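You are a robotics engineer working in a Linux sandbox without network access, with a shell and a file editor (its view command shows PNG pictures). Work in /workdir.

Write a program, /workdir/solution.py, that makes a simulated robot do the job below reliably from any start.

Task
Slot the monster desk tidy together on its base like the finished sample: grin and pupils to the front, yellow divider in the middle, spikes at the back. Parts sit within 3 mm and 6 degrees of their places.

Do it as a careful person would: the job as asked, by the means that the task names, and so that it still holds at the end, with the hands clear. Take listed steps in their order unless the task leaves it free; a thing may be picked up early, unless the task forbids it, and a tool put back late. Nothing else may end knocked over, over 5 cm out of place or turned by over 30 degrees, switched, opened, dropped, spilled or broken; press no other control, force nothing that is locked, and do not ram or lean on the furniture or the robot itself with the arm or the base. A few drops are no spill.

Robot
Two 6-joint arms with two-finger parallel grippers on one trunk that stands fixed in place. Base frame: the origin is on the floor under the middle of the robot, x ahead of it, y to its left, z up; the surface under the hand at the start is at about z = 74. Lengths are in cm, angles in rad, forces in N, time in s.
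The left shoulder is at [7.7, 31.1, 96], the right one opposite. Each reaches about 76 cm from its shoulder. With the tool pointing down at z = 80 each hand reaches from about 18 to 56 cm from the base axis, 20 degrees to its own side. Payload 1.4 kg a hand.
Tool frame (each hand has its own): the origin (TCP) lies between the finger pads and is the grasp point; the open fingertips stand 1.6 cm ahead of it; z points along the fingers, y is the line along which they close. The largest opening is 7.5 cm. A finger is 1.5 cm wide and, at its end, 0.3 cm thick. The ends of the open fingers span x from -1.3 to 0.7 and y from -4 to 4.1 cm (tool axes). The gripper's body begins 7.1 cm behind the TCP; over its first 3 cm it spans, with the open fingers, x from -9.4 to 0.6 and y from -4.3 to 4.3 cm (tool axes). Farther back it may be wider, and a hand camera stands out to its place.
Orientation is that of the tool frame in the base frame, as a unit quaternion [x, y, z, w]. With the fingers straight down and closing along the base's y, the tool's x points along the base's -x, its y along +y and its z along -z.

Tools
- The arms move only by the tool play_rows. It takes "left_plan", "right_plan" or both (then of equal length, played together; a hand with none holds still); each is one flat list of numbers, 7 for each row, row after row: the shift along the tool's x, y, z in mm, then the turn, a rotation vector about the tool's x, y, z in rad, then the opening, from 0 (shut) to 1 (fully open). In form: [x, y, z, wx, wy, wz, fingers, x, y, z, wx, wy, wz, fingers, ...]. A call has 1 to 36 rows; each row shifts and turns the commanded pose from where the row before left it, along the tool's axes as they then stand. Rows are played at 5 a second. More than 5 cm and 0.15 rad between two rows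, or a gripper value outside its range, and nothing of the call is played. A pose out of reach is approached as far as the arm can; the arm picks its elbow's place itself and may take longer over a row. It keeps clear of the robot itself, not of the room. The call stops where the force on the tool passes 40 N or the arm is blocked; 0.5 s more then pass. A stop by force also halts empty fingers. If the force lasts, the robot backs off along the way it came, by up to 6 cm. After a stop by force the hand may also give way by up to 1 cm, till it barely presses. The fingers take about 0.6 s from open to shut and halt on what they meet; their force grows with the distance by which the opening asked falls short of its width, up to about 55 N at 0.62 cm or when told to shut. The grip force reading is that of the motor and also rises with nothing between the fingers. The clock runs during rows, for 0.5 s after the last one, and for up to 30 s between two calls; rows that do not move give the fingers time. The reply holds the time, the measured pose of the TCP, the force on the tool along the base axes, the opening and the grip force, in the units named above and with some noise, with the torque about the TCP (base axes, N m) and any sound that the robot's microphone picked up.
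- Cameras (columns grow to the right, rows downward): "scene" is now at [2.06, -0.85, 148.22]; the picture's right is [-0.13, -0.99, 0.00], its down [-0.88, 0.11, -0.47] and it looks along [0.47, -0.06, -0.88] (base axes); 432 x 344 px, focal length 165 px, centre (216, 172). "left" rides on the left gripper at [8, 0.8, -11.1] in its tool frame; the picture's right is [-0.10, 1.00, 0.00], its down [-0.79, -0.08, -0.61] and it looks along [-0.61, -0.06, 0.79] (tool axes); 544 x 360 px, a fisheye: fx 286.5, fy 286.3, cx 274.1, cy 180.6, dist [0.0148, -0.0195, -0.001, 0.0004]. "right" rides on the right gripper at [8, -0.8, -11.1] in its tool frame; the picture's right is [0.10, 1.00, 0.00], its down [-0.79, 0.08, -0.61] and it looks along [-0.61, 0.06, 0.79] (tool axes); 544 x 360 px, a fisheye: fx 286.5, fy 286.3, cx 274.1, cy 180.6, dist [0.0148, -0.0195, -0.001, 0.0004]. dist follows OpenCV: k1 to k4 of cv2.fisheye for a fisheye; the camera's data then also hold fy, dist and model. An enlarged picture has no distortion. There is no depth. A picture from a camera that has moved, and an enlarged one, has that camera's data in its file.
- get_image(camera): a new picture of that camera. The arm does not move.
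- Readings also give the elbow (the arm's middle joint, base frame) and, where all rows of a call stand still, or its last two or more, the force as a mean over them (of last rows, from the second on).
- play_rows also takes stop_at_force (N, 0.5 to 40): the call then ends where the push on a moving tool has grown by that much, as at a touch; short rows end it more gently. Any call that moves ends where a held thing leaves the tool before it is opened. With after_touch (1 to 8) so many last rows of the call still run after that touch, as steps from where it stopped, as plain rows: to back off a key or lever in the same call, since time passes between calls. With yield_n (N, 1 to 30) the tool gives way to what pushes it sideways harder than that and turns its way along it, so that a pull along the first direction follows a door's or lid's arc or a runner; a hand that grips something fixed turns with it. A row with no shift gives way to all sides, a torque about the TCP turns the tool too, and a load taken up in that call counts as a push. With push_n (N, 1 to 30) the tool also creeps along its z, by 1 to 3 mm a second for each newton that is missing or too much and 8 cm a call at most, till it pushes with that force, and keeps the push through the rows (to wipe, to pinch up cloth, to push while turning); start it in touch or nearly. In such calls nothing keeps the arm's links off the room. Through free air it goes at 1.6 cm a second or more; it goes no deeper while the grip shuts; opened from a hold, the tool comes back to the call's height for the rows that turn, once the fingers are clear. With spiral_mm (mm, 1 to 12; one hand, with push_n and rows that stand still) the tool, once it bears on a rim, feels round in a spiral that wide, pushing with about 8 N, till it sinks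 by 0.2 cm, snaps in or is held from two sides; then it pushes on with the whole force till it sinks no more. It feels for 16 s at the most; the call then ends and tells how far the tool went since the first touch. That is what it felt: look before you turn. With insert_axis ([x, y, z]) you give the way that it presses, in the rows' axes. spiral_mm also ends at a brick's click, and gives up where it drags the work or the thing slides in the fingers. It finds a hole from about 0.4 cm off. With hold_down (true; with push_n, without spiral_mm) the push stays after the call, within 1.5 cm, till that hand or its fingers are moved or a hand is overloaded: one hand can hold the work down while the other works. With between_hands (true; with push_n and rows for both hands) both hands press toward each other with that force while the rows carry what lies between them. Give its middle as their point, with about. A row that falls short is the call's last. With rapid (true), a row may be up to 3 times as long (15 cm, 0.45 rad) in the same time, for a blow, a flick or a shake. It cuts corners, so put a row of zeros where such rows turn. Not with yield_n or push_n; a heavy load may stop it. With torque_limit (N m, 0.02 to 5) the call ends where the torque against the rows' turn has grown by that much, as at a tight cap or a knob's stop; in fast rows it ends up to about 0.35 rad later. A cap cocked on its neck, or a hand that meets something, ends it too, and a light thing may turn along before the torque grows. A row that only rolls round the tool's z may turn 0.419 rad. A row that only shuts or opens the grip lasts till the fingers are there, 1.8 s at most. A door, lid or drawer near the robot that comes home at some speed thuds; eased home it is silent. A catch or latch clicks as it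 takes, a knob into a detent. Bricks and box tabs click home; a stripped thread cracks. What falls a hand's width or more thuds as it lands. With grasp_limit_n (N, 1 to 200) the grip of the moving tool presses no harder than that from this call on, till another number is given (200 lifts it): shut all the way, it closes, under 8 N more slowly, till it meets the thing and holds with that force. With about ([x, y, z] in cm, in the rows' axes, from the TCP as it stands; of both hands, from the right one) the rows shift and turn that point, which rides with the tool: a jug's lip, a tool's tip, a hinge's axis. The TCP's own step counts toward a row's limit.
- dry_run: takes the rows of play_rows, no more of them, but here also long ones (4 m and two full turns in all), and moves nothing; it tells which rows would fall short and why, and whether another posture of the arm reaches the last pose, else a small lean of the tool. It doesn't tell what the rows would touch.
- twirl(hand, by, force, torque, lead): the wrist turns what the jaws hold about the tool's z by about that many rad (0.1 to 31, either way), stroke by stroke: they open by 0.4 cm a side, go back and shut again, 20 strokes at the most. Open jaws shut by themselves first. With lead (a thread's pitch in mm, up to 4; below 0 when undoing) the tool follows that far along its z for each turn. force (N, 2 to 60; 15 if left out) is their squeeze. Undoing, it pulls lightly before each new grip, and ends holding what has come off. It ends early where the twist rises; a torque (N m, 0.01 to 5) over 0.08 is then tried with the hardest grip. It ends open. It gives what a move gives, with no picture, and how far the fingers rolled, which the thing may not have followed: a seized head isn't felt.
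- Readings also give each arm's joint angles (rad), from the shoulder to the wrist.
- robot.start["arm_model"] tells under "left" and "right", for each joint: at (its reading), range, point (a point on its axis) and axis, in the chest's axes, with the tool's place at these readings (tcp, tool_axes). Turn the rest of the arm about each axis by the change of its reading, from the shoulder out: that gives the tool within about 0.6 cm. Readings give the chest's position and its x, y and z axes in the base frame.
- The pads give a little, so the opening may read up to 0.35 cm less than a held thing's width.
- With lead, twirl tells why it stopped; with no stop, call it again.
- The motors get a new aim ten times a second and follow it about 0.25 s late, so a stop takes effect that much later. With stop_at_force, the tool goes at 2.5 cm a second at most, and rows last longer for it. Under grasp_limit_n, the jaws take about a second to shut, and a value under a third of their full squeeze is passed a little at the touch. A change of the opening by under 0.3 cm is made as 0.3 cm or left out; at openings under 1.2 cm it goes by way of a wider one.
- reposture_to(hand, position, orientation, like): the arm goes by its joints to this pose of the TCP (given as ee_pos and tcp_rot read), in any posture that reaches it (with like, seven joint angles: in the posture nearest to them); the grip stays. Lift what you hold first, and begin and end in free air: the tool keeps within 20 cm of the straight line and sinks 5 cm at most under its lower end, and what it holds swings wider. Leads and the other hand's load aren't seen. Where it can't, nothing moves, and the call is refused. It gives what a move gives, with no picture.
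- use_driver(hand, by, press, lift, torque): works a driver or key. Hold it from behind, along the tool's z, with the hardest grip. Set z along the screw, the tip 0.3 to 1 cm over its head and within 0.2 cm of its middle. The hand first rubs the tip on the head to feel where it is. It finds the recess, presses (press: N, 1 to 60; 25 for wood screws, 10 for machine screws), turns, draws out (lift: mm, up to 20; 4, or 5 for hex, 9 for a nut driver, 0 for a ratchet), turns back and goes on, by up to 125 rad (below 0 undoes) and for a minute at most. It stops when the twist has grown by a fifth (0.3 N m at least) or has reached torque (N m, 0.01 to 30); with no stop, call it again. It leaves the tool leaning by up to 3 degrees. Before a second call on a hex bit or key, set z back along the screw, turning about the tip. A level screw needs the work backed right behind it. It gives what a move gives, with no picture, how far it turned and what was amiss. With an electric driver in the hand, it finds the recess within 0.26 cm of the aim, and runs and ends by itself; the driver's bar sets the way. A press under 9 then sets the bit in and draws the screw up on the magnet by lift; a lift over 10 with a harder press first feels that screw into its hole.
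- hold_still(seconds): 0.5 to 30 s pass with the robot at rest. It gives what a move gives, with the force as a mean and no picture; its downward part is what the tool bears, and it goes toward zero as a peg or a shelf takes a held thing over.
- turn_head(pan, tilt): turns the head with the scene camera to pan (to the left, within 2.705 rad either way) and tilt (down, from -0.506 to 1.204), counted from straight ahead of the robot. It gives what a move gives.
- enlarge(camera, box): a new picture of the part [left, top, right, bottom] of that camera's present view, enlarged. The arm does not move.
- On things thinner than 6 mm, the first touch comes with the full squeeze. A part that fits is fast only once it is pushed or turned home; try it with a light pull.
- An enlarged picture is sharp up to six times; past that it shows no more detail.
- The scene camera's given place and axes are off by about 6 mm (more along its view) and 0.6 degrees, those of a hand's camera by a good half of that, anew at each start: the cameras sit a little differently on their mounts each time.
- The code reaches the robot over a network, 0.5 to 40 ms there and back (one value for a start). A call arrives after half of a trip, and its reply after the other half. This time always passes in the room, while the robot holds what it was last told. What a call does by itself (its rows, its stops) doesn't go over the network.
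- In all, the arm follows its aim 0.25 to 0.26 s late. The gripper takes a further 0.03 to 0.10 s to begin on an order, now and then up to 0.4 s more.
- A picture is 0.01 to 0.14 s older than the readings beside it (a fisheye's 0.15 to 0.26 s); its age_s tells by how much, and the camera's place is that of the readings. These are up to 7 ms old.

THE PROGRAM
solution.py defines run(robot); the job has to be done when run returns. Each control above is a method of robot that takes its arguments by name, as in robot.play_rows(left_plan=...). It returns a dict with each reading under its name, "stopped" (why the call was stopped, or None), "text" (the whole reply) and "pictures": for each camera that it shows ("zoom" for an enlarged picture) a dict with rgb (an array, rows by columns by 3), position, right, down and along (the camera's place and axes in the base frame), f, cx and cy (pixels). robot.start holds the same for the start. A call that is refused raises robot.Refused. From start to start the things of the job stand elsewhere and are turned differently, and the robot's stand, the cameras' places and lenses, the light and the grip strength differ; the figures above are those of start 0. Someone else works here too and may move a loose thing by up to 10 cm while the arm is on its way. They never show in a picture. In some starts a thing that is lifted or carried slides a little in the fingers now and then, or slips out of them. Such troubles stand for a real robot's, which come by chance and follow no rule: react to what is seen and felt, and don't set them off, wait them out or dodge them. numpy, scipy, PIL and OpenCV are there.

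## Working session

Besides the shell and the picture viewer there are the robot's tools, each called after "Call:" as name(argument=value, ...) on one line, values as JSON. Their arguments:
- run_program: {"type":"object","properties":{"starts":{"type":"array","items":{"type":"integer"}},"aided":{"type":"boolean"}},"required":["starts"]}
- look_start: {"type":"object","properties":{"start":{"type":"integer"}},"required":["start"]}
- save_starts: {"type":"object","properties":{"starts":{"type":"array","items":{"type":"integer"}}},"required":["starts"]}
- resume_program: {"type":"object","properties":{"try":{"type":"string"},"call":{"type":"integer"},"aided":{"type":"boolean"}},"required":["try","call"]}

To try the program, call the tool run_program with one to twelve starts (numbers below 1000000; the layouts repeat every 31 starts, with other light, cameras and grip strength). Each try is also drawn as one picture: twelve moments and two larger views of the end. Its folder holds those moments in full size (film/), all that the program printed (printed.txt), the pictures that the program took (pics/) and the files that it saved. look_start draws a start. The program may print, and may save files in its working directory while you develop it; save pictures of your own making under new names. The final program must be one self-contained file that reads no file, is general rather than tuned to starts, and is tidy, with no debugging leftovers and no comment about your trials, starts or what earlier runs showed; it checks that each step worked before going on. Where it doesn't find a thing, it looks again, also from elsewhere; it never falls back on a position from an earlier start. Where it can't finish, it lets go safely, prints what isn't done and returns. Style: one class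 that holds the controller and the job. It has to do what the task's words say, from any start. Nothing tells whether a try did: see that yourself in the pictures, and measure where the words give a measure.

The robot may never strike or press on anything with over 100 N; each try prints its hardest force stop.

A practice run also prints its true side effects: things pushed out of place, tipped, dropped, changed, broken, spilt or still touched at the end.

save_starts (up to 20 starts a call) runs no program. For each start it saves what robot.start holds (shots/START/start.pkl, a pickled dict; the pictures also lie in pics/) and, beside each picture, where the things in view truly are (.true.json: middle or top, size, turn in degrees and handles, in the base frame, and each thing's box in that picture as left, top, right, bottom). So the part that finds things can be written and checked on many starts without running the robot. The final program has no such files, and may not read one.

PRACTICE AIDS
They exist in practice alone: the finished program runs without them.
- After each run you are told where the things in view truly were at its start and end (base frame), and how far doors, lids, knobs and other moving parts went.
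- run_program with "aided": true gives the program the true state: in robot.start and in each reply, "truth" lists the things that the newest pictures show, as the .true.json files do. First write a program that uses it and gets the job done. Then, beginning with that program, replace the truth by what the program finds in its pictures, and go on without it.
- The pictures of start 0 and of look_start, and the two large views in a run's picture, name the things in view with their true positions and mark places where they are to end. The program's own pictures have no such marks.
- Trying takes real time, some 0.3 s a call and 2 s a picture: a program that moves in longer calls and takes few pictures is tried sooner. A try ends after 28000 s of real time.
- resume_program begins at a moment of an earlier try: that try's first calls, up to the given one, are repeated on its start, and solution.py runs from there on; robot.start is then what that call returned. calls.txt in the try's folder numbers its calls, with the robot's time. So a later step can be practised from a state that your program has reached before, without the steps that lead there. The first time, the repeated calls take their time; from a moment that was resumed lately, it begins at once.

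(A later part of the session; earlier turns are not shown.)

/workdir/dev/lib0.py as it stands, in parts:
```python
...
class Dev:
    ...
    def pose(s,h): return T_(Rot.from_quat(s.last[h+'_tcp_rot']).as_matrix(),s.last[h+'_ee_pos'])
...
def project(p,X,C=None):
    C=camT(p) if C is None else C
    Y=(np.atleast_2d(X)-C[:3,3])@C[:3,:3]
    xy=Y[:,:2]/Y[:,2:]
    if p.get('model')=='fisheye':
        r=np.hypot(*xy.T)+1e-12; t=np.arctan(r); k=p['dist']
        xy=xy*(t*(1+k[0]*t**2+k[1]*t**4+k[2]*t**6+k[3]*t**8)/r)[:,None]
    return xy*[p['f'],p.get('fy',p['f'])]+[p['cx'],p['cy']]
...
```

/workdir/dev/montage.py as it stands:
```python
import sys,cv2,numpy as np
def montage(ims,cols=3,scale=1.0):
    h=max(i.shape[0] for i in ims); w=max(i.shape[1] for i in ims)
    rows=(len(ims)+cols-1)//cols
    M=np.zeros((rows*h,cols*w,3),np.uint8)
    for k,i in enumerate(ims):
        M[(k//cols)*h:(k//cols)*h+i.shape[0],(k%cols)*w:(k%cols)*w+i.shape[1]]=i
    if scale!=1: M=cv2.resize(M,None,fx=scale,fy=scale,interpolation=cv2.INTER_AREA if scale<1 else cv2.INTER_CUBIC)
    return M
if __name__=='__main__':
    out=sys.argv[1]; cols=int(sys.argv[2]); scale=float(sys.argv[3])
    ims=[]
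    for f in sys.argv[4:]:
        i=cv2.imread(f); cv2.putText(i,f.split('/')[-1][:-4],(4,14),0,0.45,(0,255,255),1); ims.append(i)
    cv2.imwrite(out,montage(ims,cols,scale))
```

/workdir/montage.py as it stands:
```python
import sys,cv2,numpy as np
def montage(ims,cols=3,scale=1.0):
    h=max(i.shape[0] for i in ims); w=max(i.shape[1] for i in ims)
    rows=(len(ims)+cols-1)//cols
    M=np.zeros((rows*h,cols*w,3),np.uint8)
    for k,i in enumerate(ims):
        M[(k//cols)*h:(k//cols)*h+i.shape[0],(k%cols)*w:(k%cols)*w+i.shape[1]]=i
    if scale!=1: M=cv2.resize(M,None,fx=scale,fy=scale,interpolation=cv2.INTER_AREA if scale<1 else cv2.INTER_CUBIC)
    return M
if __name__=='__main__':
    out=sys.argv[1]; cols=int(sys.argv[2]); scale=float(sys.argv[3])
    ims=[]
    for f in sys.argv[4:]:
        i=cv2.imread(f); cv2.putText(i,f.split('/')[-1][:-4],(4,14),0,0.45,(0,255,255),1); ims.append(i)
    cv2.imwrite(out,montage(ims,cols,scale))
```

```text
truly, at the start (base frame, cm): side panel middle [39.5, 9.5, 79.2], turned -90.0 degrees; side panel middle [39.5, 24.0, 79.2], turned -90.0 degrees; spiked panel middle [52.0, 25.0, 80.9], turned -90.0 degrees; divider panel middle [55.5, 9.5, 78.9], turned -90.0 degrees; face panel middle [41.0, -25.5, 79.5], turned -90.0 degrees; wooden eye middle [29.0, -40.1, 76.4], turned -5.0 degrees; wooden eye middle [25.0, -20.6, 74.8], turned 75.0 degrees; desk tidy base middle [45.5, -8.0, 75.6], turned -90.0 degrees; desk tidy project board middle [44.5, -8.0, 75.4], turned -90.0 degrees; finished desk tidy middle [53.3, -40.5, 81.6], turned -90.0 degrees
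truly, at the end (base frame, cm): side panel middle [39.5, 9.5, 79.2], turned -90.0 degrees; side panel middle [39.5, 24.0, 79.2], turned -90.0 degrees; spiked panel middle [52.0, 25.0, 80.9], turned -90.0 degrees; divider panel middle [55.5, 9.5, 78.9], turned -90.0 degrees; face panel middle [41.0, -25.5, 79.5], turned -90.0 degrees; wooden eye middle [29.0, -40.1, 76.4], turned -5.0 degrees; wooden eye middle [25.0, -20.6, 74.8], turned 75.0 degrees; finished desk tidy middle [53.3, -40.5, 81.6], turned -90.0 degrees
truly, parts that move: second right window handle turns from 0 (shut) to 90 (open) degrees: 0 at the start, 0 to 0 on the way, 0 at the end
jgo left err [ 0.22  0.14 -0.04] rot [0.458 0.344 0.   ] None
jgo right err [ 0.02 -0.08  0.08] rot [ 0.     0.344 -0.115] None
jgo left err [-0.131 -0.098  0.59 ] rot [-0.244 -0.538 -0.013] None
jgo left err [-0.077 -0.23  -0.049] rot [-0.514  0.035 -0.286] None
jgo left err [-0.069  0.159 -0.238] rot [0.883 0.351 0.309] None
jgo left err [-0.013 -0.023  0.348] rot [-0.836 -0.242 -0.377] None
jgo left err [-0.028  0.065 -0.238] rot [0.518 0.491 0.569] None
jgo left err [ 0.043 -0.135  0.311] rot [-0.092 -1.099 -0.105] None
jgo left err [-0.08   0.166 -0.054] rot [-0.233  1.024 -0.417] None
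jgo left err [ 0.067 -0.12   0.045] rot [-0.198 -0.338  0.51 ] None
jgo left err [-0.01  -0.137  0.088] rot [ 0.035 -0.179 -0.339] None
jgo left err [ 0.047  0.174 -0.241] rot [ 0.664 -0.026  0.116] None
jgo left err [-0.019 -0.069  0.272] rot [-0.287 -0.379 -0.275] None
jgo left err [-0.116  0.102 -0.138] rot [0.304 0.85  0.618] None
jgo left err [ 0.082 -0.154  0.103] rot [-0.377 -0.066 -0.325] None
jgo left err [-0.039  0.074 -0.042] rot [-0.325 -0.204 -0.265] None
jgo left err [0.09 0.11 0.18] rot [0.688 0.    0.229] None
jgo right err [-0.124  0.213  0.286] rot [ 0.084 -0.544  0.125] None
jgo right err [ 0.245  0.055 -0.349] rot [-0.493  0.442  0.242] None
jgo right err [-0.143 -0.152  0.049] rot [-0.049  0.486 -0.486] None
jgo right err [0.121 0.107 0.391] rot [ 0.805 -0.869  0.725] None
jgo right err [-0.351  0.176 -0.257] rot [-0.177  0.916  0.128] None
jgo right err [ 0.126 -0.046  0.147] rot [ 0.264 -0.959 -0.579] None
jgo right err [ 0.03  -0.083  0.042] rot [-0.764  0.857  0.121] None
jgo right err [ 0.132 -0.109  0.332] rot [ 0.108 -1.078 -0.48 ] None
jgo right err [-0.264  0.273 -0.356] rot [0.194 1.052 0.771] None
jgo right err [ 0.343 -0.08   0.058] rot [ 0.17  -0.286 -0.158] None
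jgo right err [-0.202 -0.091  0.101] rot [-0.581  0.088 -0.284] None
jgo right err [0.079 0.195 0.19 ] rot [ 0.788 -0.657  0.181] None
jgo right err [ 0.029 -0.287 -0.177] rot [-0.745  0.892 -0.34 ] None
jgo right err [0.048 0.265 0.127] rot [-0.147 -0.868  0.109] None
jgo right err [ 0.24 -0.1  -0.07] rot [0.573 0.    0.458] None

start 13: the program ran to its end; ended at 106 s after 54 calls; force stops 0; side effects: none; picture: runs/009_start13/film.png
truly, at the start (base frame, cm): side panel middle [44.5, 29.5, 79.2], turned -90.0 degrees; side panel middle [44.5, 44.0, 79.2], turned -90.0 degrees; spiked panel middle [57.0, 45.0, 80.9], turned -90.0 degrees; divider panel middle [60.5, 29.5, 78.9], turned -90.0 degrees; face panel middle [46.0, -5.5, 79.5], turned -90.0 degrees; wooden eye middle [43.1, -24.1, 76.4], turned 71.0 degrees; wooden eye middle [37.1, -24.3, 76.4], turned 41.0 degrees; red jumper middle [53.3, -54.9, 76.7], its own corners (two of the hem, then the upper outer ends) [[54.2, -45.6, 74.5], [58.5, -66.1, 74.2], [52.2, -57.0, 74.1], [51.0, -55.7, 74.1]], the middle of its top edge [60.5, -57.4, 74.2], 15% lying open; finished desk tidy middle [58.3, -20.5, 81.6], turned -90.0 degrees
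truly, at the end (base frame, cm): side panel middle [44.5, 29.5, 79.2], turned -90.0 degrees; side panel middle [44.5, 44.0, 79.2], turned -90.0 degrees; spiked panel middle [57.0, 45.0, 80.9], turned -90.0 degrees; divider panel middle [60.5, 29.5, 78.9], turned -90.0 degrees; face panel middle [46.0, -5.5, 79.5], turned -90.0 degrees; wooden eye middle [43.1, -24.1, 76.4], turned 71.0 degrees; wooden eye middle [37.1, -24.3, 76.4], turned 41.0 degrees; red jumper middle [53.3, -54.9, 76.7], its own corners (two of the hem, then the upper outer ends) [[54.2, -45.6, 74.5], [58.5, -66.1, 74.2], [52.2, -57.0, 74.1], [51.0, -55.7, 74.1]], the middle of its top edge [60.5, -57.4, 74.2], 15% lying open
jgo left err [0.13 0.24 0.07] rot [ 0.115  0.115 -0.115] None
jgo right err [-0.06  0.    0.02] rot [-0.229  0.458  0.   ] None
jgo left err [-0.301 -0.12   0.094] rot [-0.151  0.251  0.076] None
jgo left err [ 0.176 -0.19   0.061] rot [ 0.213 -0.547  0.004] None
jgo left err [-0.031 -0.025 -0.266] rot [-0.607  0.637 -0.358] None
jgo left err [0.036 0.163 0.326] rot [ 0.596 -0.76  -0.157] None
jgo left err [ 0.045 -0.007 -0.547] rot [-0.446  0.897  0.833] None
jgo left err [-0.058  0.063  0.262] rot [ 0.244  0.035 -0.179] None
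jgo left err [ 0.002 -0.086  0.182] rot [ 0.264 -0.852 -0.055] None
jgo left err [-0.008  0.059 -0.154] rot [-0.542  0.637 -0.061] None
jgo left err [0.088 0.099 0.171] rot [ 0.182 -0.998  0.323] None
jgo left err [-0.017 -0.134 -0.269] rot [ 0.169  0.879 -0.691] None
jgo left err [0.145 0.203 0.117] rot [0.208 0.17  0.715] None
jgo left err [-0.018 -0.449  0.177] rot [-0.461 -0.562 -0.719] None
jgo left err [-0.023  0.156 -0.129] rot [0.299 0.662 0.306] None
jgo left err [ 0.078 -0.044  0.292] rot [ 0.327 -0.8    0.056] None
jgo left err [ 0.41  0.   -0.09] rot [-0.573  0.229 -0.458] None
jgo right err [ 0.057 -0.05   0.357] rot [ 0.4   -0.256  0.178] None
jgo right err [0.011 0.095 0.224] rot [-0.253 -0.535 -0.233] None
jgo right err [-0.048 -0.124  0.118] rot [0.572 0.512 0.371] None
jgo right err [-0.239  0.187 -0.321] rot [-0.52   0.489 -0.332] None
jgo right err [ 0.32 -0.33 -0.06] rot [-0.344 -0.802 -0.115] None

start 15: the program ran to its end; ended at 168 s after 71 calls; force stops 0; side effects: none; picture: runs/009_start15/film.png
truly, at the start (base frame, cm): side panel middle [49.5, 9.5, 79.2], turned -90.0 degrees; side panel middle [49.5, 24.0, 79.2], turned -90.0 degrees; spiked panel middle [62.0, 25.0, 80.9], turned -90.0 degrees; divider panel middle [65.5, 9.5, 78.9], turned -90.0 degrees; face panel middle [51.0, -25.5, 79.5], turned -90.0 degrees; wooden eye middle [52.5, -50.7, 75.5], turned -4.0 degrees; wooden eye middle [52.0, -42.5, 76.4], turned 149.0 degrees; finished desk tidy middle [63.3, -40.5, 81.6], turned -90.0 degrees
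truly, at the end (base frame, cm): side panel middle [49.5, 9.5, 79.2], turned -90.0 degrees; side panel middle [49.5, 24.0, 79.2], turned -90.0 degrees; spiked panel middle [62.0, 25.0, 80.9], turned -90.0 degrees; divider panel middle [65.5, 9.5, 78.9], turned -90.0 degrees; face panel middle [51.0, -25.5, 79.5], turned -90.0 degrees; wooden eye middle [52.5, -50.7, 75.5], turned -4.0 degrees; wooden eye middle [52.0, -42.5, 76.4], turned 149.0 degrees
truly, parts that move: second right window handle turns from 0 (shut) to 90 (open) degrees: 0 at the start, 0 to 0 on the way, 0 at the end
jgo left err [-0.1   0.03  0.05] rot [0.    0.573 0.229] None
jgo right err [ 0.23 -0.21  0.04] rot [-0.115 -0.344 -0.115] None
jgo left err [-0.148 -0.066  0.349] rot [-0.452 -0.428 -0.49 ] None
jgo left err [-0.015 -0.113 -0.244] rot [0.938 0.239 0.4  ] None
jgo left err [ 0.035 -0.088  0.411] rot [-1.05  -0.633 -0.45 ] None
jgo left err [-0.118 -0.039 -0.359] rot [0.936 0.841 0.333] None
jgo left err [-0.004  0.153  0.111] rot [-0.354  0.018 -0.319] None
jgo left err [ 0.086 -0.037  0.255] rot [-0.4   -0.585  0.589] None
jgo left err [-0.003 -0.01  -0.118] rot [ 0.484  0.614 -0.145] None
jgo left err [-0.051  0.046  0.286] rot [-0.414 -0.818 -0.393] None
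jgo left err [-0.016  0.037 -0.211] rot [0.382 0.961 0.573] None
jgo left err [ 0.11  0.07 -0.23] rot [ 0.229 -0.344 -0.458] None
jgo right err [-0.329 -0.1    0.021] rot [-0.356  0.396 -0.033] None
jgo right err [ 0.211  0.021 -0.269] rot [ 0.165  0.142 -0.466] None
jgo right err [0.072 0.398 0.36 ] rot [ 0.448 -0.707  0.798] None
jgo right err [-0.008 -0.343 -0.446] rot [-0.544  0.93  -0.682] None
jgo right err [0.011 0.145 0.504] rot [ 0.625 -0.47   0.637] None
jgo right err [-0.184  0.181 -0.324] rot [-0.608  0.524 -0.5  ] None
jgo right err [-0.041 -0.111  0.081] rot [ 0.153 -0.151  0.342] None
jgo right err [-0.096  0.018  0.401] rot [-0.036 -1.138 -0.532] None
jgo right err [-0.063 -0.121  0.14 ] rot [0.146 0.062 0.465] None
jgo right err [-0.061  0.36   0.042] rot [0.518 0.123 0.195] None
jgo right err [-0.166 -0.279 -0.557] rot [-0.876  0.946 -0.52 ] None
jgo right err [0.021 0.164 0.068] rot [ 0.395 -0.035  0.893] None
jgo right err [ 0.269 -0.451  0.384] rot [-0.349 -0.91  -1.255] None
jgo right err [-0.054  0.544  0.013] rot [0.566 0.121 1.486] None
jgo right err [-0.09  0.16  0.04] rot [-0.573  0.229 -0.917] None

start 16: the program ran to its end; ended at 197 s after 83 calls; force stops 0; side effects: none; picture: runs/009_start16/film.png
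truly, at the start (base frame, cm): side panel middle [44.5, 9.5, 79.2], turned -90.0 degrees; side panel middle [44.5, 24.0, 79.2], turned -90.0 degrees; spiked panel middle [57.0, 25.0, 80.9], turned -90.0 degrees; divider panel middle [60.5, 9.5, 78.9], turned -90.0 degrees; face panel middle [46.0, -25.5, 79.5], turned -90.0 degrees; wooden eye middle [39.7, -15.2, 76.4], turned 98.0 degrees; wooden eye middle [41.1, -51.0, 75.5], turned 114.0 degrees; desk tidy base middle [50.5, -8.0, 75.6], turned -90.0 degrees; desk tidy project board middle [49.5, -8.0, 75.4], turned -90.0 degrees; finished desk tidy middle [58.3, -40.5, 81.6], turned -90.0 degrees
truly, at the end (base frame, cm): side panel middle [44.5, 9.5, 79.2], turned -90.0 degrees; side panel middle [44.5, 24.0, 79.2], turned -90.0 degrees; spiked panel middle [57.0, 25.0, 80.9], turned -90.0 degrees; divider panel middle [60.5, 9.5, 78.9], turned -90.0 degrees; face panel middle [46.0, -25.5, 79.5], turned -90.0 degrees; wooden eye middle [39.7, -15.2, 76.4], turned 98.0 degrees; wooden eye middle [41.1, -51.0, 75.5], turned 114.0 degrees; finished desk tidy middle [58.3, -40.5, 81.6], turned -90.0 degrees
truly, parts that move: second right window handle turns from 0 (shut) to 90 (open) degrees: 0 at the start, 0 to 0 on the way, 0 at the end
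jgo left err [0.09 0.13 0.01] rot [ 0.344 -0.229  0.344] None
jgo right err [-0.01  0.02 -0.04] rot [ 0.115  0.344 -0.229] None
jgo left err [-0.546 -0.116  0.374] rot [-0.068  0.077 -0.487] None
jgo left err [ 0.126 -0.219 -0.394] rot [-0.079  0.568  0.002] None
jgo left err [0.117 0.042 0.409] rot [-0.061 -0.927  0.229] None
jgo left err [-0.024 -0.077 -0.059] rot [ 0.154 -0.038  0.276] None
jgo left err [-0.167  0.082  0.11 ] rot [-0.411  0.286 -0.435] None
jgo left err [-0.042 -0.058 -0.055] rot [0.502 0.041 0.125] None
jgo left err [0.105 0.039 0.146] rot [-0.179 -0.536  0.261] None
jgo left err [-0.003  0.077 -0.295] rot [-0.041  1.288 -0.508] None
jgo left err [-0.126 -0.104  0.362] rot [-0.199 -0.749 -0.084] None
jgo left err [ 0.056  0.275 -0.445] rot [0.284 0.373 0.742] None
jgo left err [ 0.035 -0.327  0.06 ] rot [ 0.247  0.203 -0.831] None
jgo left err [0.126 0.192 0.45 ] rot [-0.58  -0.802  0.239] None
jgo left err [-0.055 -0.121 -0.374] rot [ 0.192  0.548 -0.078] None
jgo left err [-0.013  0.162  0.015] rot [ 0.057 -0.017  0.085] None
jgo left err [ 0.08  0.08 -0.02] rot [ 0.115 -0.458  0.229] None
jgo right err [-0.245  0.056  0.314] rot [-0.014  0.019  0.798] None
jgo right err [ 0.123  0.168 -0.455] rot [-0.198  0.248 -0.539] None
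jgo right err [ 0.031 -0.049  0.12 ] rot [ 0.036  0.299 -0.113] None
jgo right err [0.17  0.056 0.137] rot [-0.408 -0.816  0.153] None
jgo right err [-0.175 -0.049 -0.092] rot [0.783 0.658 0.295] None
jgo right err [0.04  0.076 0.327] rot [-0.111 -1.085 -0.058] None
jgo right err [-0.041 -0.102 -0.341] rot [-0.434  1.107 -0.358] None
jgo right err [-0.084  0.004  0.371] rot [ 0.647 -0.747  0.437] None
jgo right err [-0.037  0.131  0.018] rot [-0.124  0.037  0.144] None
jgo right err [ 0.019  0.041 -0.019] rot [-0.693  0.745 -0.523] None
jgo right err [ 0.041 -0.02   0.293] rot [ 0.234 -1.133  0.184] None
jgo right err [-0.112 -0.068 -0.007] rot [0.311 0.305 0.117] None
jgo right err [-0.043 -0.136 -0.375] rot [-0.422  0.625 -0.465] None
jgo right err [ 0.063  0.275 -0.12 ] rot [0.277 0.299 0.657] None
jgo right err [0.12 0.08 0.05] rot [-0.115 -1.031 -0.344] None

start 17: the program ran to its end; ended at 97 s after 50 calls; force stops 0; side effects: none; picture: runs/009_start17/film.png
truly, at the start (base frame, cm): side panel middle [44.5, 24.5, 79.2], turned -90.0 degrees; side panel middle [44.5, 39.0, 79.2], turned -90.0 degrees; spiked panel middle [57.0, 40.0, 80.9], turned -90.0 degrees; divider panel middle [60.5, 24.5, 78.9], turned -90.0 degrees; face panel middle [46.0, -10.5, 79.5], turned -90.0 degrees; wooden eye middle [57.7, -6.8, 76.4], turned -107.0 degrees; wooden eye middle [45.4, -36.4, 74.8], turned 39.0 degrees; red jumper middle [53.3, -59.9, 76.7], its own corners (two of the hem, then the upper outer ends) [[54.2, -50.6, 74.5], [58.5, -71.1, 74.2], [52.2, -62.0, 74.1], [51.0, -60.7, 74.1]], the middle of its top edge [60.5, -62.4, 74.2], 15% lying open; finished desk tidy middle [58.3, -25.5, 81.6], turned -90.0 degrees
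truly, at the end (base frame, cm): side panel middle [44.5, 24.5, 79.2], turned -90.0 degrees; side panel middle [44.5, 39.0, 79.2], turned -90.0 degrees; spiked panel middle [57.0, 40.0, 80.9], turned -90.0 degrees; divider panel middle [60.5, 24.5, 78.9], turned -90.0 degrees; face panel middle [46.0, -10.5, 79.5], turned -90.0 degrees; wooden eye middle [57.7, -6.8, 76.4], turned -107.0 degrees; wooden eye middle [45.4, -36.4, 74.8], turned 39.0 degrees; red jumper middle [53.3, -59.9, 76.7], its own corners (two of the hem, then the upper outer ends) [[54.2, -50.6, 74.5], [58.5, -71.1, 74.2], [52.2, -62.0, 74.1], [51.0, -60.7, 74.1]], the middle of its top edge [60.5, -62.4, 74.2], 15% lying open; finished desk tidy middle [58.3, -25.5, 81.6], turned -90.0 degrees
jgo left err [ 0.13  0.25 -0.03] rot [ 0.344  0.344 -0.458] None
jgo right err [ 0.09 -0.08 -0.07] rot [-0.458  0.115 -0.229] None
jgo left err [ 0.244 -0.028  0.371] rot [-0.48  -0.363  0.507] None
jgo left err [-0.129 -0.04  -0.315] rot [ 0.532  0.442 -0.023] None
jgo left err [ 0.08  0.   -0.04] rot [-0.229 -0.344  0.115] None
jgo right err [-0.351  0.122  0.382] rot [ 0.268  0.001 -0.321] None
jgo right err [0.162 0.087 0.021] rot [ 0.577 -0.131  0.666] None
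jgo right err [ 0.035 -0.224 -0.368] rot [-0.813  0.65  -0.684] None
jgo right err [-0.051  0.11   0.519] rot [ 1.057 -0.735  0.839] None
jgo right err [-0.096  0.023  0.026] rot [-0.96  -0.326 -0.606] None
jgo right err [-0.132  0.079 -0.322] rot [0.188 1.063 0.142] None
jgo right err [0.073 0.06  0.132] rot [ 0.107 -0.317 -0.189] None
jgo right err [-0.014 -0.106  0.34 ] rot [ 0.448 -0.76   0.644] None
jgo right err [ 0.126  0.043 -0.23 ] rot [-0.071  0.466 -0.087] None
jgo right err [-0.155  0.149 -0.166] rot [-0.544  0.442 -0.533] None
jgo right err [-0.2   -0.165  0.462] rot [ 0.256 -0.437  0.556] None
jgo right err [-0.018  0.108 -0.48 ] rot [-0.42   0.472 -0.454] None
jgo right err [ 0.087 -0.171  0.164] rot [ 0.373 -0.343  0.525] None
jgo right err [-0.012 -0.089 -0.062] rot [-0.009  0.383 -0.169] None
jgo right err [ 0.14  0.15 -0.17] rot [-0.458 -0.688 -0.344] None

start 18: the program ran to its end; ended at 175 s after 82 calls; force stops 0; side effects: none; picture: runs/009_start18/film.png
truly, at the start (base frame, cm): side panel middle [39.5, 14.5, 79.2], turned -90.0 degrees; side panel middle [39.5, 29.0, 79.2], turned -90.0 degrees; spiked panel middle [52.0, 30.0, 80.9], turned -90.0 degrees; divider panel middle [55.5, 14.5, 78.9], turned -90.0 degrees; face panel middle [41.0, -20.5, 79.5], turned -90.0 degrees; wooden eye middle [25.6, -44.8, 74.8], turned 120.0 degrees; wooden eye middle [33.3, -13.3, 76.4], turned -123.0 degrees; desk tidy base middle [45.5, -3.0, 75.6], turned -90.0 degrees; desk tidy project board middle [44.5, -3.0, 75.4], turned -90.0 degrees; finished desk tidy middle [53.3, -35.5, 81.6], turned -90.0 degrees
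truly, at the end (base frame, cm): side panel middle [39.5, 14.5, 79.2], turned -90.0 degrees; side panel middle [39.5, 29.0, 79.2], turned -90.0 degrees; spiked panel middle [52.0, 30.0, 80.9], turned -90.0 degrees; divider panel middle [55.5, 14.5, 78.9], turned -90.0 degrees; face panel middle [41.0, -20.5, 79.5], turned -90.0 degrees; wooden eye middle [25.6, -44.8, 74.8], turned 120.0 degrees; wooden eye middle [33.3, -13.3, 76.4], turned -123.0 degrees; finished desk tidy middle [53.3, -35.5, 81.6], turned -90.0 degrees; red jumper middle [48.3, -69.9, 76.7], its own corners (two of the hem, then the upper outer ends) [[49.2, -60.6, 74.5], [53.5, -81.1, 74.2], [47.2, -72.0, 74.1], [46.0, -70.7, 74.1]], the middle of its top edge [55.5, -72.4, 74.2], 15% lying open
jgo left err [-0.14  0.1  -0.07] rot [ 0.344  0.688 -0.229] None
jgo right err [-0.31 -0.2   0.13] rot [-0.458  0.573 -0.115] None
jgo left err [0.262 0.114 0.537] rot [-0.491 -1.102  0.092] None
jgo left err [-0.002 -0.119 -0.128] rot [ 0.121  1.083 -0.391] None
jgo left err [-0.146 -0.091 -0.113] rot [-0.131 -0.293  0.796] None
jgo left err [ 0.224 -0.064  0.376] rot [ 0.593 -0.669 -0.139] None
jgo left err [-0.059  0.113 -0.039] rot [-0.524  0.876 -0.231] None
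jgo left err [0.288 0.154 0.244] rot [ 0.188 -1.14   0.493] None
jgo left err [-0.353 -0.139 -0.389] rot [ 0.731  0.906 -0.812] None
jgo left err [-0.207 -0.138 -0.183] rot [-0.824  0.212 -0.152] None
jgo left err [0.256 0.153 0.297] rot [0.528 0.228 0.466] None
jgo left err [-0.021 -0.138  0.37 ] rot [-0.621 -1.192 -0.142] None
jgo left err [-0.114  0.241 -0.475] rot [0.653 0.743 0.573] None
jgo left err [ 0.323 -0.383 -0.038] rot [-0.72  -0.181 -0.941] None
jgo left err [-0.202  0.284  0.206] rot [0.402 0.091 0.776] None
jgo left err [-0.004  0.014  0.186] rot [-0.654 -0.117 -0.281] None
jgo left err [0.26 0.03 0.04] rot [ 0.688 -0.229  0.344] None
jgo right err [0.014 0.04  0.276] rot [ 0.175 -0.156  0.276] None
jgo right err [0.24  0.171 0.125] rot [-0.327 -0.351 -0.39 ] None
jgo right err [-0.116 -0.046  0.076] rot [ 0.627 -0.463 -0.076] None
jgo right err [-0.056  0.26  -0.338] rot [-0.378  0.313  0.385] None
jgo right err [ 0.274 -0.189 -0.021] rot [ 0.197  0.582 -0.147] None
jgo right err [-0.048  0.123  0.297] rot [-0.479 -0.032 -0.221] None
jgo right err [-0.025 -0.269  0.325] rot [ 0.422 -0.59  -0.225] None
jgo right err [-0.122  0.271 -0.144] rot [0.197 0.392 0.634] None
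jgo right err [-0.09  -0.24  -0.111] rot [-0.757  0.143 -0.444] None
jgo right err [0.169 0.236 0.326] rot [ 1.151 -0.514  0.082] None
jgo right err [ 0.013  0.042 -0.414] rot [-0.328  0.848  0.036] None
jgo right err [ 0.02  -0.211  0.372] rot [-0.514 -0.675 -0.404] None
jgo right err [ 0.17  -0.044 -0.209] rot [-0.373  0.799  0.039] None
jgo right err [ 0.003  0.107 -0.08 ] rot [ 0.435 -0.547  0.012] None
jgo right err [ 0.35 -0.08 -0.01] rot [ 0.344 -0.573  0.573] None

start 19: the program ran to its end; ended at 154 s after 79 calls; force stops 0; side effects: none; picture: runs/009_start19/film.png
truly, at the start (base frame, cm): side panel middle [39.5, 19.5, 79.2], turned -90.0 degrees; side panel middle [39.5, 34.0, 79.2], turned -90.0 degrees; spiked panel middle [52.0, 35.0, 80.9], turned -90.0 degrees; divider panel middle [55.5, 19.5, 78.9], turned -90.0 degrees; face panel middle [41.0, -15.5, 79.5], turned -90.0 degrees; wooden eye middle [34.3, -24.2, 76.4], turned -80.0 degrees; wooden eye middle [29.3, -20.8, 76.4], turned 14.0 degrees; desk tidy base middle [45.5, 2.0, 75.6], turned -90.0 degrees; desk tidy project board middle [44.5, 2.0, 75.4], turned -90.0 degrees; finished desk tidy middle [53.3, -30.5, 81.6], turned -90.0 degrees
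truly, at the end (base frame, cm): side panel middle [39.5, 19.5, 79.2], turned -90.0 degrees; side panel middle [39.5, 34.0, 79.2], turned -90.0 degrees; spiked panel middle [52.0, 35.0, 80.9], turned -90.0 degrees; divider panel middle [55.5, 19.5, 78.9], turned -90.0 degrees; face panel middle [41.0, -15.5, 79.5], turned -90.0 degrees; wooden eye middle [34.3, -24.2, 76.4], turned -80.0 degrees; wooden eye middle [29.3, -20.8, 76.4], turned 14.0 degrees; finished desk tidy middle [53.3, -30.5, 81.6], turned -90.0 degrees; red jumper middle [48.3, -64.9, 76.7], its own corners (two of the hem, then the upper outer ends) [[49.2, -55.6, 74.5], [53.5, -76.1, 74.2], [47.2, -67.0, 74.1], [46.0, -65.7, 74.1]], the middle of its top edge [55.5, -67.4, 74.2], 15% lying open
jgo left err [ 0.17  0.36 -0.01] rot [ 0.573 -0.115 -0.229] None
jgo right err [-0.27 -0.2  -0.04] rot [-0.688  0.917  0.115] None
jgo left err [-0.268 -0.239  0.163] rot [-0.012  0.045  0.611] None
jgo left err [-0.161 -0.123  0.147] rot [-0.99  -0.21  -0.537] None
jgo left err [ 0.152 -0.218 -0.121] rot [ 0.528  0.427 -0.122] None
jgo left err [-0.014  0.085 -0.042] rot [ 0.255 -0.258  0.402] None
jgo left err [-0.147  0.086  0.121] rot [-0.548  0.428 -0.413] None
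jgo left err [ 0.003  0.003 -0.036] rot [0.241 0.088 0.01 ] None
jgo left err [ 0.219 -0.093 -0.019] rot [-0.194 -0.726 -0.163] None
jgo left err [-0.26   0.249 -0.024] rot [ 0.468 -0.158  0.548] None
jgo left err [-0.041 -0.261  0.235] rot [-0.649  0.712 -0.458] None
jgo left err [-0.076  0.165 -0.021] rot [0.71  0.089 0.52 ] None
jgo left err [ 0.085 -0.103  0.193] rot [-0.492 -0.701 -0.367] None
jgo left err [ 0.241 -0.118 -0.061] rot [ 0.463 -0.161  0.286] None
jgo left err [-0.21   0.086  0.14 ] rot [-0.524  0.083  0.224] None
jgo left err [-0.194  0.116  0.089] rot [0.604 0.339 0.205] None
jgo left err [ 0.36 -0.09 -0.35] rot [-0.573  0.    -1.031] None
jgo right err [0.232 0.233 0.729] rot [ 0.916 -0.611  0.046] None
jgo right err [-0.058 -0.113 -0.055] rot [-0.618 -0.222  0.389] None
jgo right err [ 0.082  0.032 -0.334] rot [ 0.556  0.52  -0.685] None
jgo right err [-0.007 -0.293  0.339] rot [-0.52  -0.693  0.14 ] None
jgo right err [-0.025  0.225 -0.314] rot [0.205 0.697 0.205] None
jgo right err [-0.025  0.058  0.036] rot [-0.196 -0.111 -0.304] None
jgo right err [-0.1   -0.112  0.359] rot [ 0.589 -0.492  0.373] None
jgo right err [-0.05   0.173 -0.268] rot [-0.561  0.474  0.423] None
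jgo right err [ 0.399 -0.22   0.462] rot [ 0.079 -0.922 -0.884] None
jgo right err [-0.172  0.053 -0.316] rot [-0.131  1.083  0.658] None
jgo right err [ 0.235 -0.162  0.305] rot [ 0.194 -1.001 -0.246] None
jgo right err [-0.181  0.279 -0.294] rot [-0.425  0.979  0.042] None
jgo right err [ 0.08  -0.119  0.518] rot [ 1.076 -0.788 -0.334] None
jgo right err [ 0.267  0.143 -0.322] rot [-1.035  0.331  0.165] None
jgo right err [-0.13 -0.16  0.29] rot [0.344 0.458 0.   ] None

start 20: the program ran to its end; ended at 152 s after 79 calls; force stops 0; side effects: none; picture: runs/009_start20/film.png
truly, at the start (base frame, cm): side panel middle [44.5, 14.5, 79.2], turned -90.0 degrees; side panel middle [44.5, 29.0, 79.2], turned -90.0 degrees; spiked panel middle [57.0, 30.0, 80.9], turned -90.0 degrees; divider panel middle [60.5, 14.5, 78.9], turned -90.0 degrees; face panel middle [46.0, -20.5, 79.5], turned -90.0 degrees; wooden eye middle [36.6, -24.5, 76.4], turned 50.0 degrees; wooden eye middle [57.1, -23.2, 76.4], turned -16.0 degrees; finished desk tidy middle [58.3, -35.5, 81.6], turned -90.0 degrees; red jumper middle [53.3, -69.9, 76.7], its own corners (two of the hem, then the upper outer ends) [[54.2, -60.6, 74.5], [58.6, -81.1, 74.2], [52.3, -72.0, 74.1], [51.1, -70.7, 74.1]], the middle of its top edge [60.5, -72.3, 74.2], 15% lying open
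truly, at the end (base frame, cm): side panel middle [44.5, 14.5, 79.2], turned -90.0 degrees; side panel middle [44.5, 29.0, 79.2], turned -90.0 degrees; spiked panel middle [57.0, 30.0, 80.9], turned -90.0 degrees; divider panel middle [60.5, 14.5, 78.9], turned -90.0 degrees; face panel middle [46.0, -20.5, 79.5], turned -90.0 degrees; wooden eye middle [36.6, -24.5, 76.4], turned 50.0 degrees; wooden eye middle [57.1, -23.2, 76.4], turned -16.0 degrees; finished desk tidy middle [58.3, -35.5, 81.6], turned -90.0 degrees
truly, parts that move: second right window handle turns from 0 (shut) to 90 (open) degrees: 0 at the start, 0 to 0 on the way, 0 at the end
jgo left err [ 0.    0.02 -0.06] rot [0.573 0.    0.344] None
jgo right err [ 0.39 -0.31 -0.16] rot [-0.344 -0.115 -0.115] None
jgo left err [-0.269 -0.147  0.408] rot [-0.733  0.28  -0.521] None
jgo left err [-0.061  0.01   0.04 ] rot [ 0.399 -0.276  0.206] None
jgo left err [ 0.154 -0.105 -0.287] rot [-0.697 -0.073 -0.279] None
jgo left err [-0.029  0.041  0.076] rot [ 0.738  0.408 -0.221] None
jgo left err [-0.035  0.139  0.174] rot [-0.918 -0.229  0.828] None
jgo left err [0.261 0.06  0.09 ] rot [ 0.367 -0.773 -0.591] None
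jgo left err [-0.253  0.091 -0.316] rot [0.038 1.24  0.247] None
jgo left err [-0.103 -0.157  0.269] rot [ 0.429 -0.769  0.338] None
jgo left err [ 0.171 -0.055 -0.103] rot [-0.295  0.797 -0.697] None
jgo left err [0.046 0.338 0.202] rot [ 0.478 -1.211  0.485] None
jgo left err [-0.092 -0.115 -0.095] rot [-0.459  0.907 -0.19 ] None
jgo left err [-0.024 -0.057  0.204] rot [ 0.399 -0.342  0.141] None
jgo left err [0.289 0.259 0.121] rot [-0.052 -0.754 -0.367] None
jgo left err [-0.482 -0.394 -0.481] rot [-0.552  1.503  0.389] None
jgo left err [0.34 0.31 0.13] rot [ 0.229 -0.917 -0.344] None
jgo right err [-0.353 -0.039  0.548] rot [0.562 0.011 0.02 ] None
jgo right err [ 0.085  0.237 -0.494] rot [-0.129  0.308 -0.271] None
jgo right err [-0.05   0.008  0.607] rot [-0.611 -0.555  0.612] None
jgo right err [ 0.253  0.006 -0.014] rot [ 0.259 -0.089 -1.025] None
jgo right err [ 0.021  0.317 -0.066] rot [-0.058  0.251  0.832] None
jgo right err [ 0.192  0.008 -0.424] rot [0.182 0.577 0.24 ] None
jgo right err [-0.13  -0.342  0.439] rot [ 0.443 -0.839 -1.072] None
jgo right err [-0.037  0.048 -0.184] rot [-0.807  0.887  0.782] None
jgo right err [0.071 0.259 0.272] rot [ 0.749 -0.66   0.163] None
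jgo right err [-0.03  -0.199 -0.072] rot [ 0.    -0.017 -0.631] None
jgo right err [-0.254 -0.001 -0.486] rot [-0.579  0.649  0.588] None
jgo right err [0.004 0.053 0.377] rot [ 0.279 -0.634 -0.281] None
jgo right err [ 0.149  0.011 -0.31 ] rot [-0.187  0.832  0.326] None
jgo right err [-0.05  0.08  0.1 ] rot [ 0.458 -0.802 -0.344] None

start 22: the program ran to its end; ended at 121 s after 77 calls; force stops 0; side effects: none; picture: runs/009_start22/film.png
truly, at the start (base frame, cm): side panel middle [49.5, 14.5, 79.2], turned -90.0 degrees; side panel middle [49.5, 29.0, 79.2], turned -90.0 degrees; spiked panel middle [62.0, 30.0, 80.9], turned -90.0 degrees; divider panel middle [65.5, 14.5, 78.9], turned -90.0 degrees; face panel middle [51.0, -20.5, 79.5], turned -90.0 degrees; wooden eye middle [38.8, -1.0, 76.4], turned 139.0 degrees; wooden eye middle [45.7, -13.9, 76.4], turned 171.0 degrees; finished desk tidy middle [63.3, -35.5, 81.6], turned -90.0 degrees; red jumper middle [58.3, -69.9, 76.7], its own corners (two of the hem, then the upper outer ends) [[59.2, -60.6, 74.5], [63.6, -81.1, 74.2], [57.3, -72.0, 74.1], [56.1, -70.7, 74.1]], the middle of its top edge [65.5, -72.3, 74.2], 15% lying open
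truly, at the end (base frame, cm): side panel middle [49.5, 14.5, 79.2], turned -90.0 degrees; side panel middle [49.5, 29.0, 79.2], turned -90.0 degrees; spiked panel middle [62.0, 30.0, 80.9], turned -90.0 degrees; divider panel middle [65.5, 14.5, 78.9], turned -90.0 degrees; face panel middle [51.0, -20.5, 79.5], turned -90.0 degrees; wooden eye middle [38.8, -1.0, 76.4], turned 139.0 degrees; wooden eye middle [45.7, -13.9, 76.4], turned 171.0 degrees
truly, parts that move: second right window handle turns from 0 (shut) to 90 (open) degrees: 0 at the start, 0 to 0 on the way, 0 at the end
jgo left err [0.14 0.12 0.04] rot [0.344 0.    0.   ] None
jgo right err [ 0.16 -0.2  -0.04] rot [-0.229 -0.115 -0.344] None
jgo left err [-0.466 -0.166  0.027] rot [-0.426  0.527 -0.321] None
jgo left err [ 0.316 -0.002  0.217] rot [-0.212 -0.76  -0.079] None
jgo left err [-0.015 -0.031 -0.068] rot [ 0.554 -0.266  0.501] None
jgo left err [-0.057  0.005 -0.237] rot [-0.448  0.833  0.233] None
jgo left err [ 0.053 -0.056  0.133] rot [ 0.468 -0.299 -0.794] None
jgo left err [-0.061  0.082  0.063] rot [ 0.034 -0.14   0.623] None
jgo left err [-0.095  0.027 -0.142] rot [-0.466  0.48  -0.425] None
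jgo left err [0.052 0.024 0.379] rot [ 0.322 -0.912 -0.205] None
jgo left err [-0.061  0.012 -0.449] rot [-0.404  0.936  0.597] None
jgo left err [ 0.154 -0.023  0.413] rot [ 0.519 -0.925 -0.232] None
jgo left err [-0.034 -0.009 -0.288] rot [-0.054  0.748 -0.357] None
jgo left err [-0.131  0.016  0.373] rot [-0.54  -0.193  0.695] None
jgo left err [ 0.163  0.072 -0.322] rot [ 0.803  0.234 -0.176] None
jgo left err [-0.112 -0.015  0.289] rot [-0.813 -0.41   0.07 ] None
jgo left err [0.42 0.15 0.13] rot [ 0.115 -0.115 -0.458] None
jgo right err [-0.257  0.43   0.209] rot [0.433 0.395 0.441] None
jgo right err [ 0.237 -0.021 -0.302] rot [-0.737 -0.01  -0.501] None
jgo right err [-0.262 -0.191  0.341] rot [ 0.566 -0.181  0.283] None
jgo right err [0.065 0.114 0.346] rot [-0.384 -0.513 -0.146] None
jgo right err [-0.128 -0.037 -0.461] rot [0.324 0.933 0.536] None
jgo right err [ 0.023 -0.107  0.192] rot [-0.217 -0.454 -0.681] None
jgo right err [ 0.34   0.335 -0.199] rot [0.043 0.168 0.869] None
jgo right err [ 0.032 -0.376  0.374] rot [-0.168 -0.762 -0.486] None
jgo right err [-0.168  0.228 -0.269] rot [0.362 1.167 0.106] None
jgo right err [0.148 0.052 0.46 ] rot [-0.501 -0.901 -0.314] None
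jgo right err [-0.042 -0.204 -0.567] rot [0.349 0.372 0.34 ] None
jgo right err [-0.088 -0.044  0.494] rot [-0.135 -0.298 -0.464] None
jgo right err [ 0.179 -0.041 -0.44 ] rot [0.527 0.136 0.665] None
jgo right err [-0.097 -0.005 -0.099] rot [-0.049  0.376 -0.643] None
jgo right err [ 0.46 -0.18  0.24] rot [-0.802 -0.802  0.229] None
```

```bash
cd /workdir
cat > dev/t4.py <<'E'
exec(open('dev/meas.py').read())
from montage import montage
import glob
ims=[]
for f in sorted(glob.glob('runs/009_start*/log.pkl')):
    L=pickle.load(open(f,'rb')); tr=L[0]['truth']
    B=np.array([t for t in tr if t['name']=='face panel'][0]['centre'])+[4.5,17.5,-4.6]
    pts=dict(board=[[-11,y,0] for y in(-25,-10,0,10,25)],purple=[[-6.3,17.5+2,4],[-6.3,32+2,4]],yellow=[[9.7,17.5,5.5]],orange=[[6.2,33,6]],green=[[-4.8,-17.5+4.7,6],[-4.8,-17.5-4.7,6]],base=[[0,0,1.4]],table=[[22,0,-.9],[22,25,-.9],[22,-20,-.9]])
    out={}
    for k,v in pts.items():
        cs=[]
        for e in L:
            if e['tag']=='tile':
                for q in project(e['pic'],B+np.array(v)).astype(int):
                    if 5<q[0]<427 and 5<q[1]<339: cs.append(np.median(e['pic']['rgb'][q[1]-3:q[1]+4,q[0]-3:q[0]+4].reshape(-1,3),0))
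        out[k]=np.median(cs,0)
    g=out['board']/out['board'].mean()
    print(f[9:16],out['board'],*[f"{k[:3]} {h[0]:.0f}/{h[1]:.2f}/{h[2]:.0f}" for k,h in((k,cv2.cvtColor((v/g).astype(np.float32)[None,None],cv2.COLOR_RGB2HSV)[0,0]) for k,v in out.items() if k!='board')])
    if f[14:16] in('16','20','13'): ims+=[e['pic']['rgb'][...,::-1] for e in L if e['tag']=='tile']
cv2.imwrite('v/m.png',montage(ims,4))
E
python3 dev/t4.py
```

```text
start0/ [162. 161. 163.] pur 272/0.44/78 yel 44/0.76/135 ora 22/0.79/130 gre 82/0.62/183 bas 31/0.48/243 tab 33/0.41/193
start12 [151. 159. 165.] pur 270/0.50/76 yel 44/0.78/174 ora 23/0.81/136 gre 83/0.63/134 bas 37/0.38/251 tab 35/0.40/236
start13 [142. 157. 165.] pur 271/0.46/88 yel 43/0.76/174 ora 22/0.79/145 gre 85/0.59/127 bas 32/0.44/268 tab 34/0.40/266
start15 [183.  186.5 187. ] pur 274/0.47/117 yel 44/0.79/206 ora 23/0.81/178 gre 84/0.63/156 bas 42/0.37/258 tab 31/0.44/227
start16 [185. 165. 157.] pur 274/0.48/110 yel 44/0.77/208 ora 23/0.80/170 gre 84/0.62/167 bas 52/0.33/233 tab 45/0.34/232
start17 [180. 173. 172.] pur 274/0.46/113 yel 44/0.78/211 ora 23/0.79/185 gre 84/0.61/176 bas 45/0.36/247 tab 39/0.39/247
start18 [193. 190. 184.] pur 275/0.46/97 yel 44/0.80/242 ora 24/0.83/211 gre 83/0.62/171 bas 51/0.29/250 tab 39/0.37/250
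start19 [144. 144. 140.] pur 279/0.46/97 yel 42/0.83/176 ora 24/0.87/226 gre 87/0.59/136 bas 29/0.44/184 tab 31/0.42/182
start20 [162. 168. 169.] pur 281/0.46/141 yel 46/0.80/262 ora 23/0.84/237 gre 82/0.63/191 bas 33/0.43/262 tab 49/0.33/262
start22 [160. 164. 167.] pur 274/0.48/95 yel 43/0.79/196 ora 23/0.83/138 gre 85/0.63/192 bas 41/0.36/245 tab 32/0.47/215
start4/ [131. 139. 142.] pur 278/0.46/66 yel 43/0.79/147 ora 23/0.81/114 gre 87/0.48/117 bas 30/0.49/218 tab 31/0.41/204
start7/ [166. 166. 168.] pur 272/0.44/86 yel 43/0.79/174 ora 23/0.81/138 gre 86/0.60/134 bas 42/0.35/256 tab nan/nan/nan
numpy/_core/fromnumeric.py:3860: RuntimeWarning: Mean of empty slice.
  return _methods._mean(a, axis=axis, dtype=dtype,
numpy/_core/_methods.py:144: RuntimeWarning: invalid value encountered in scalar divide
  ret = ret.dtype.type(ret / rcount)
```

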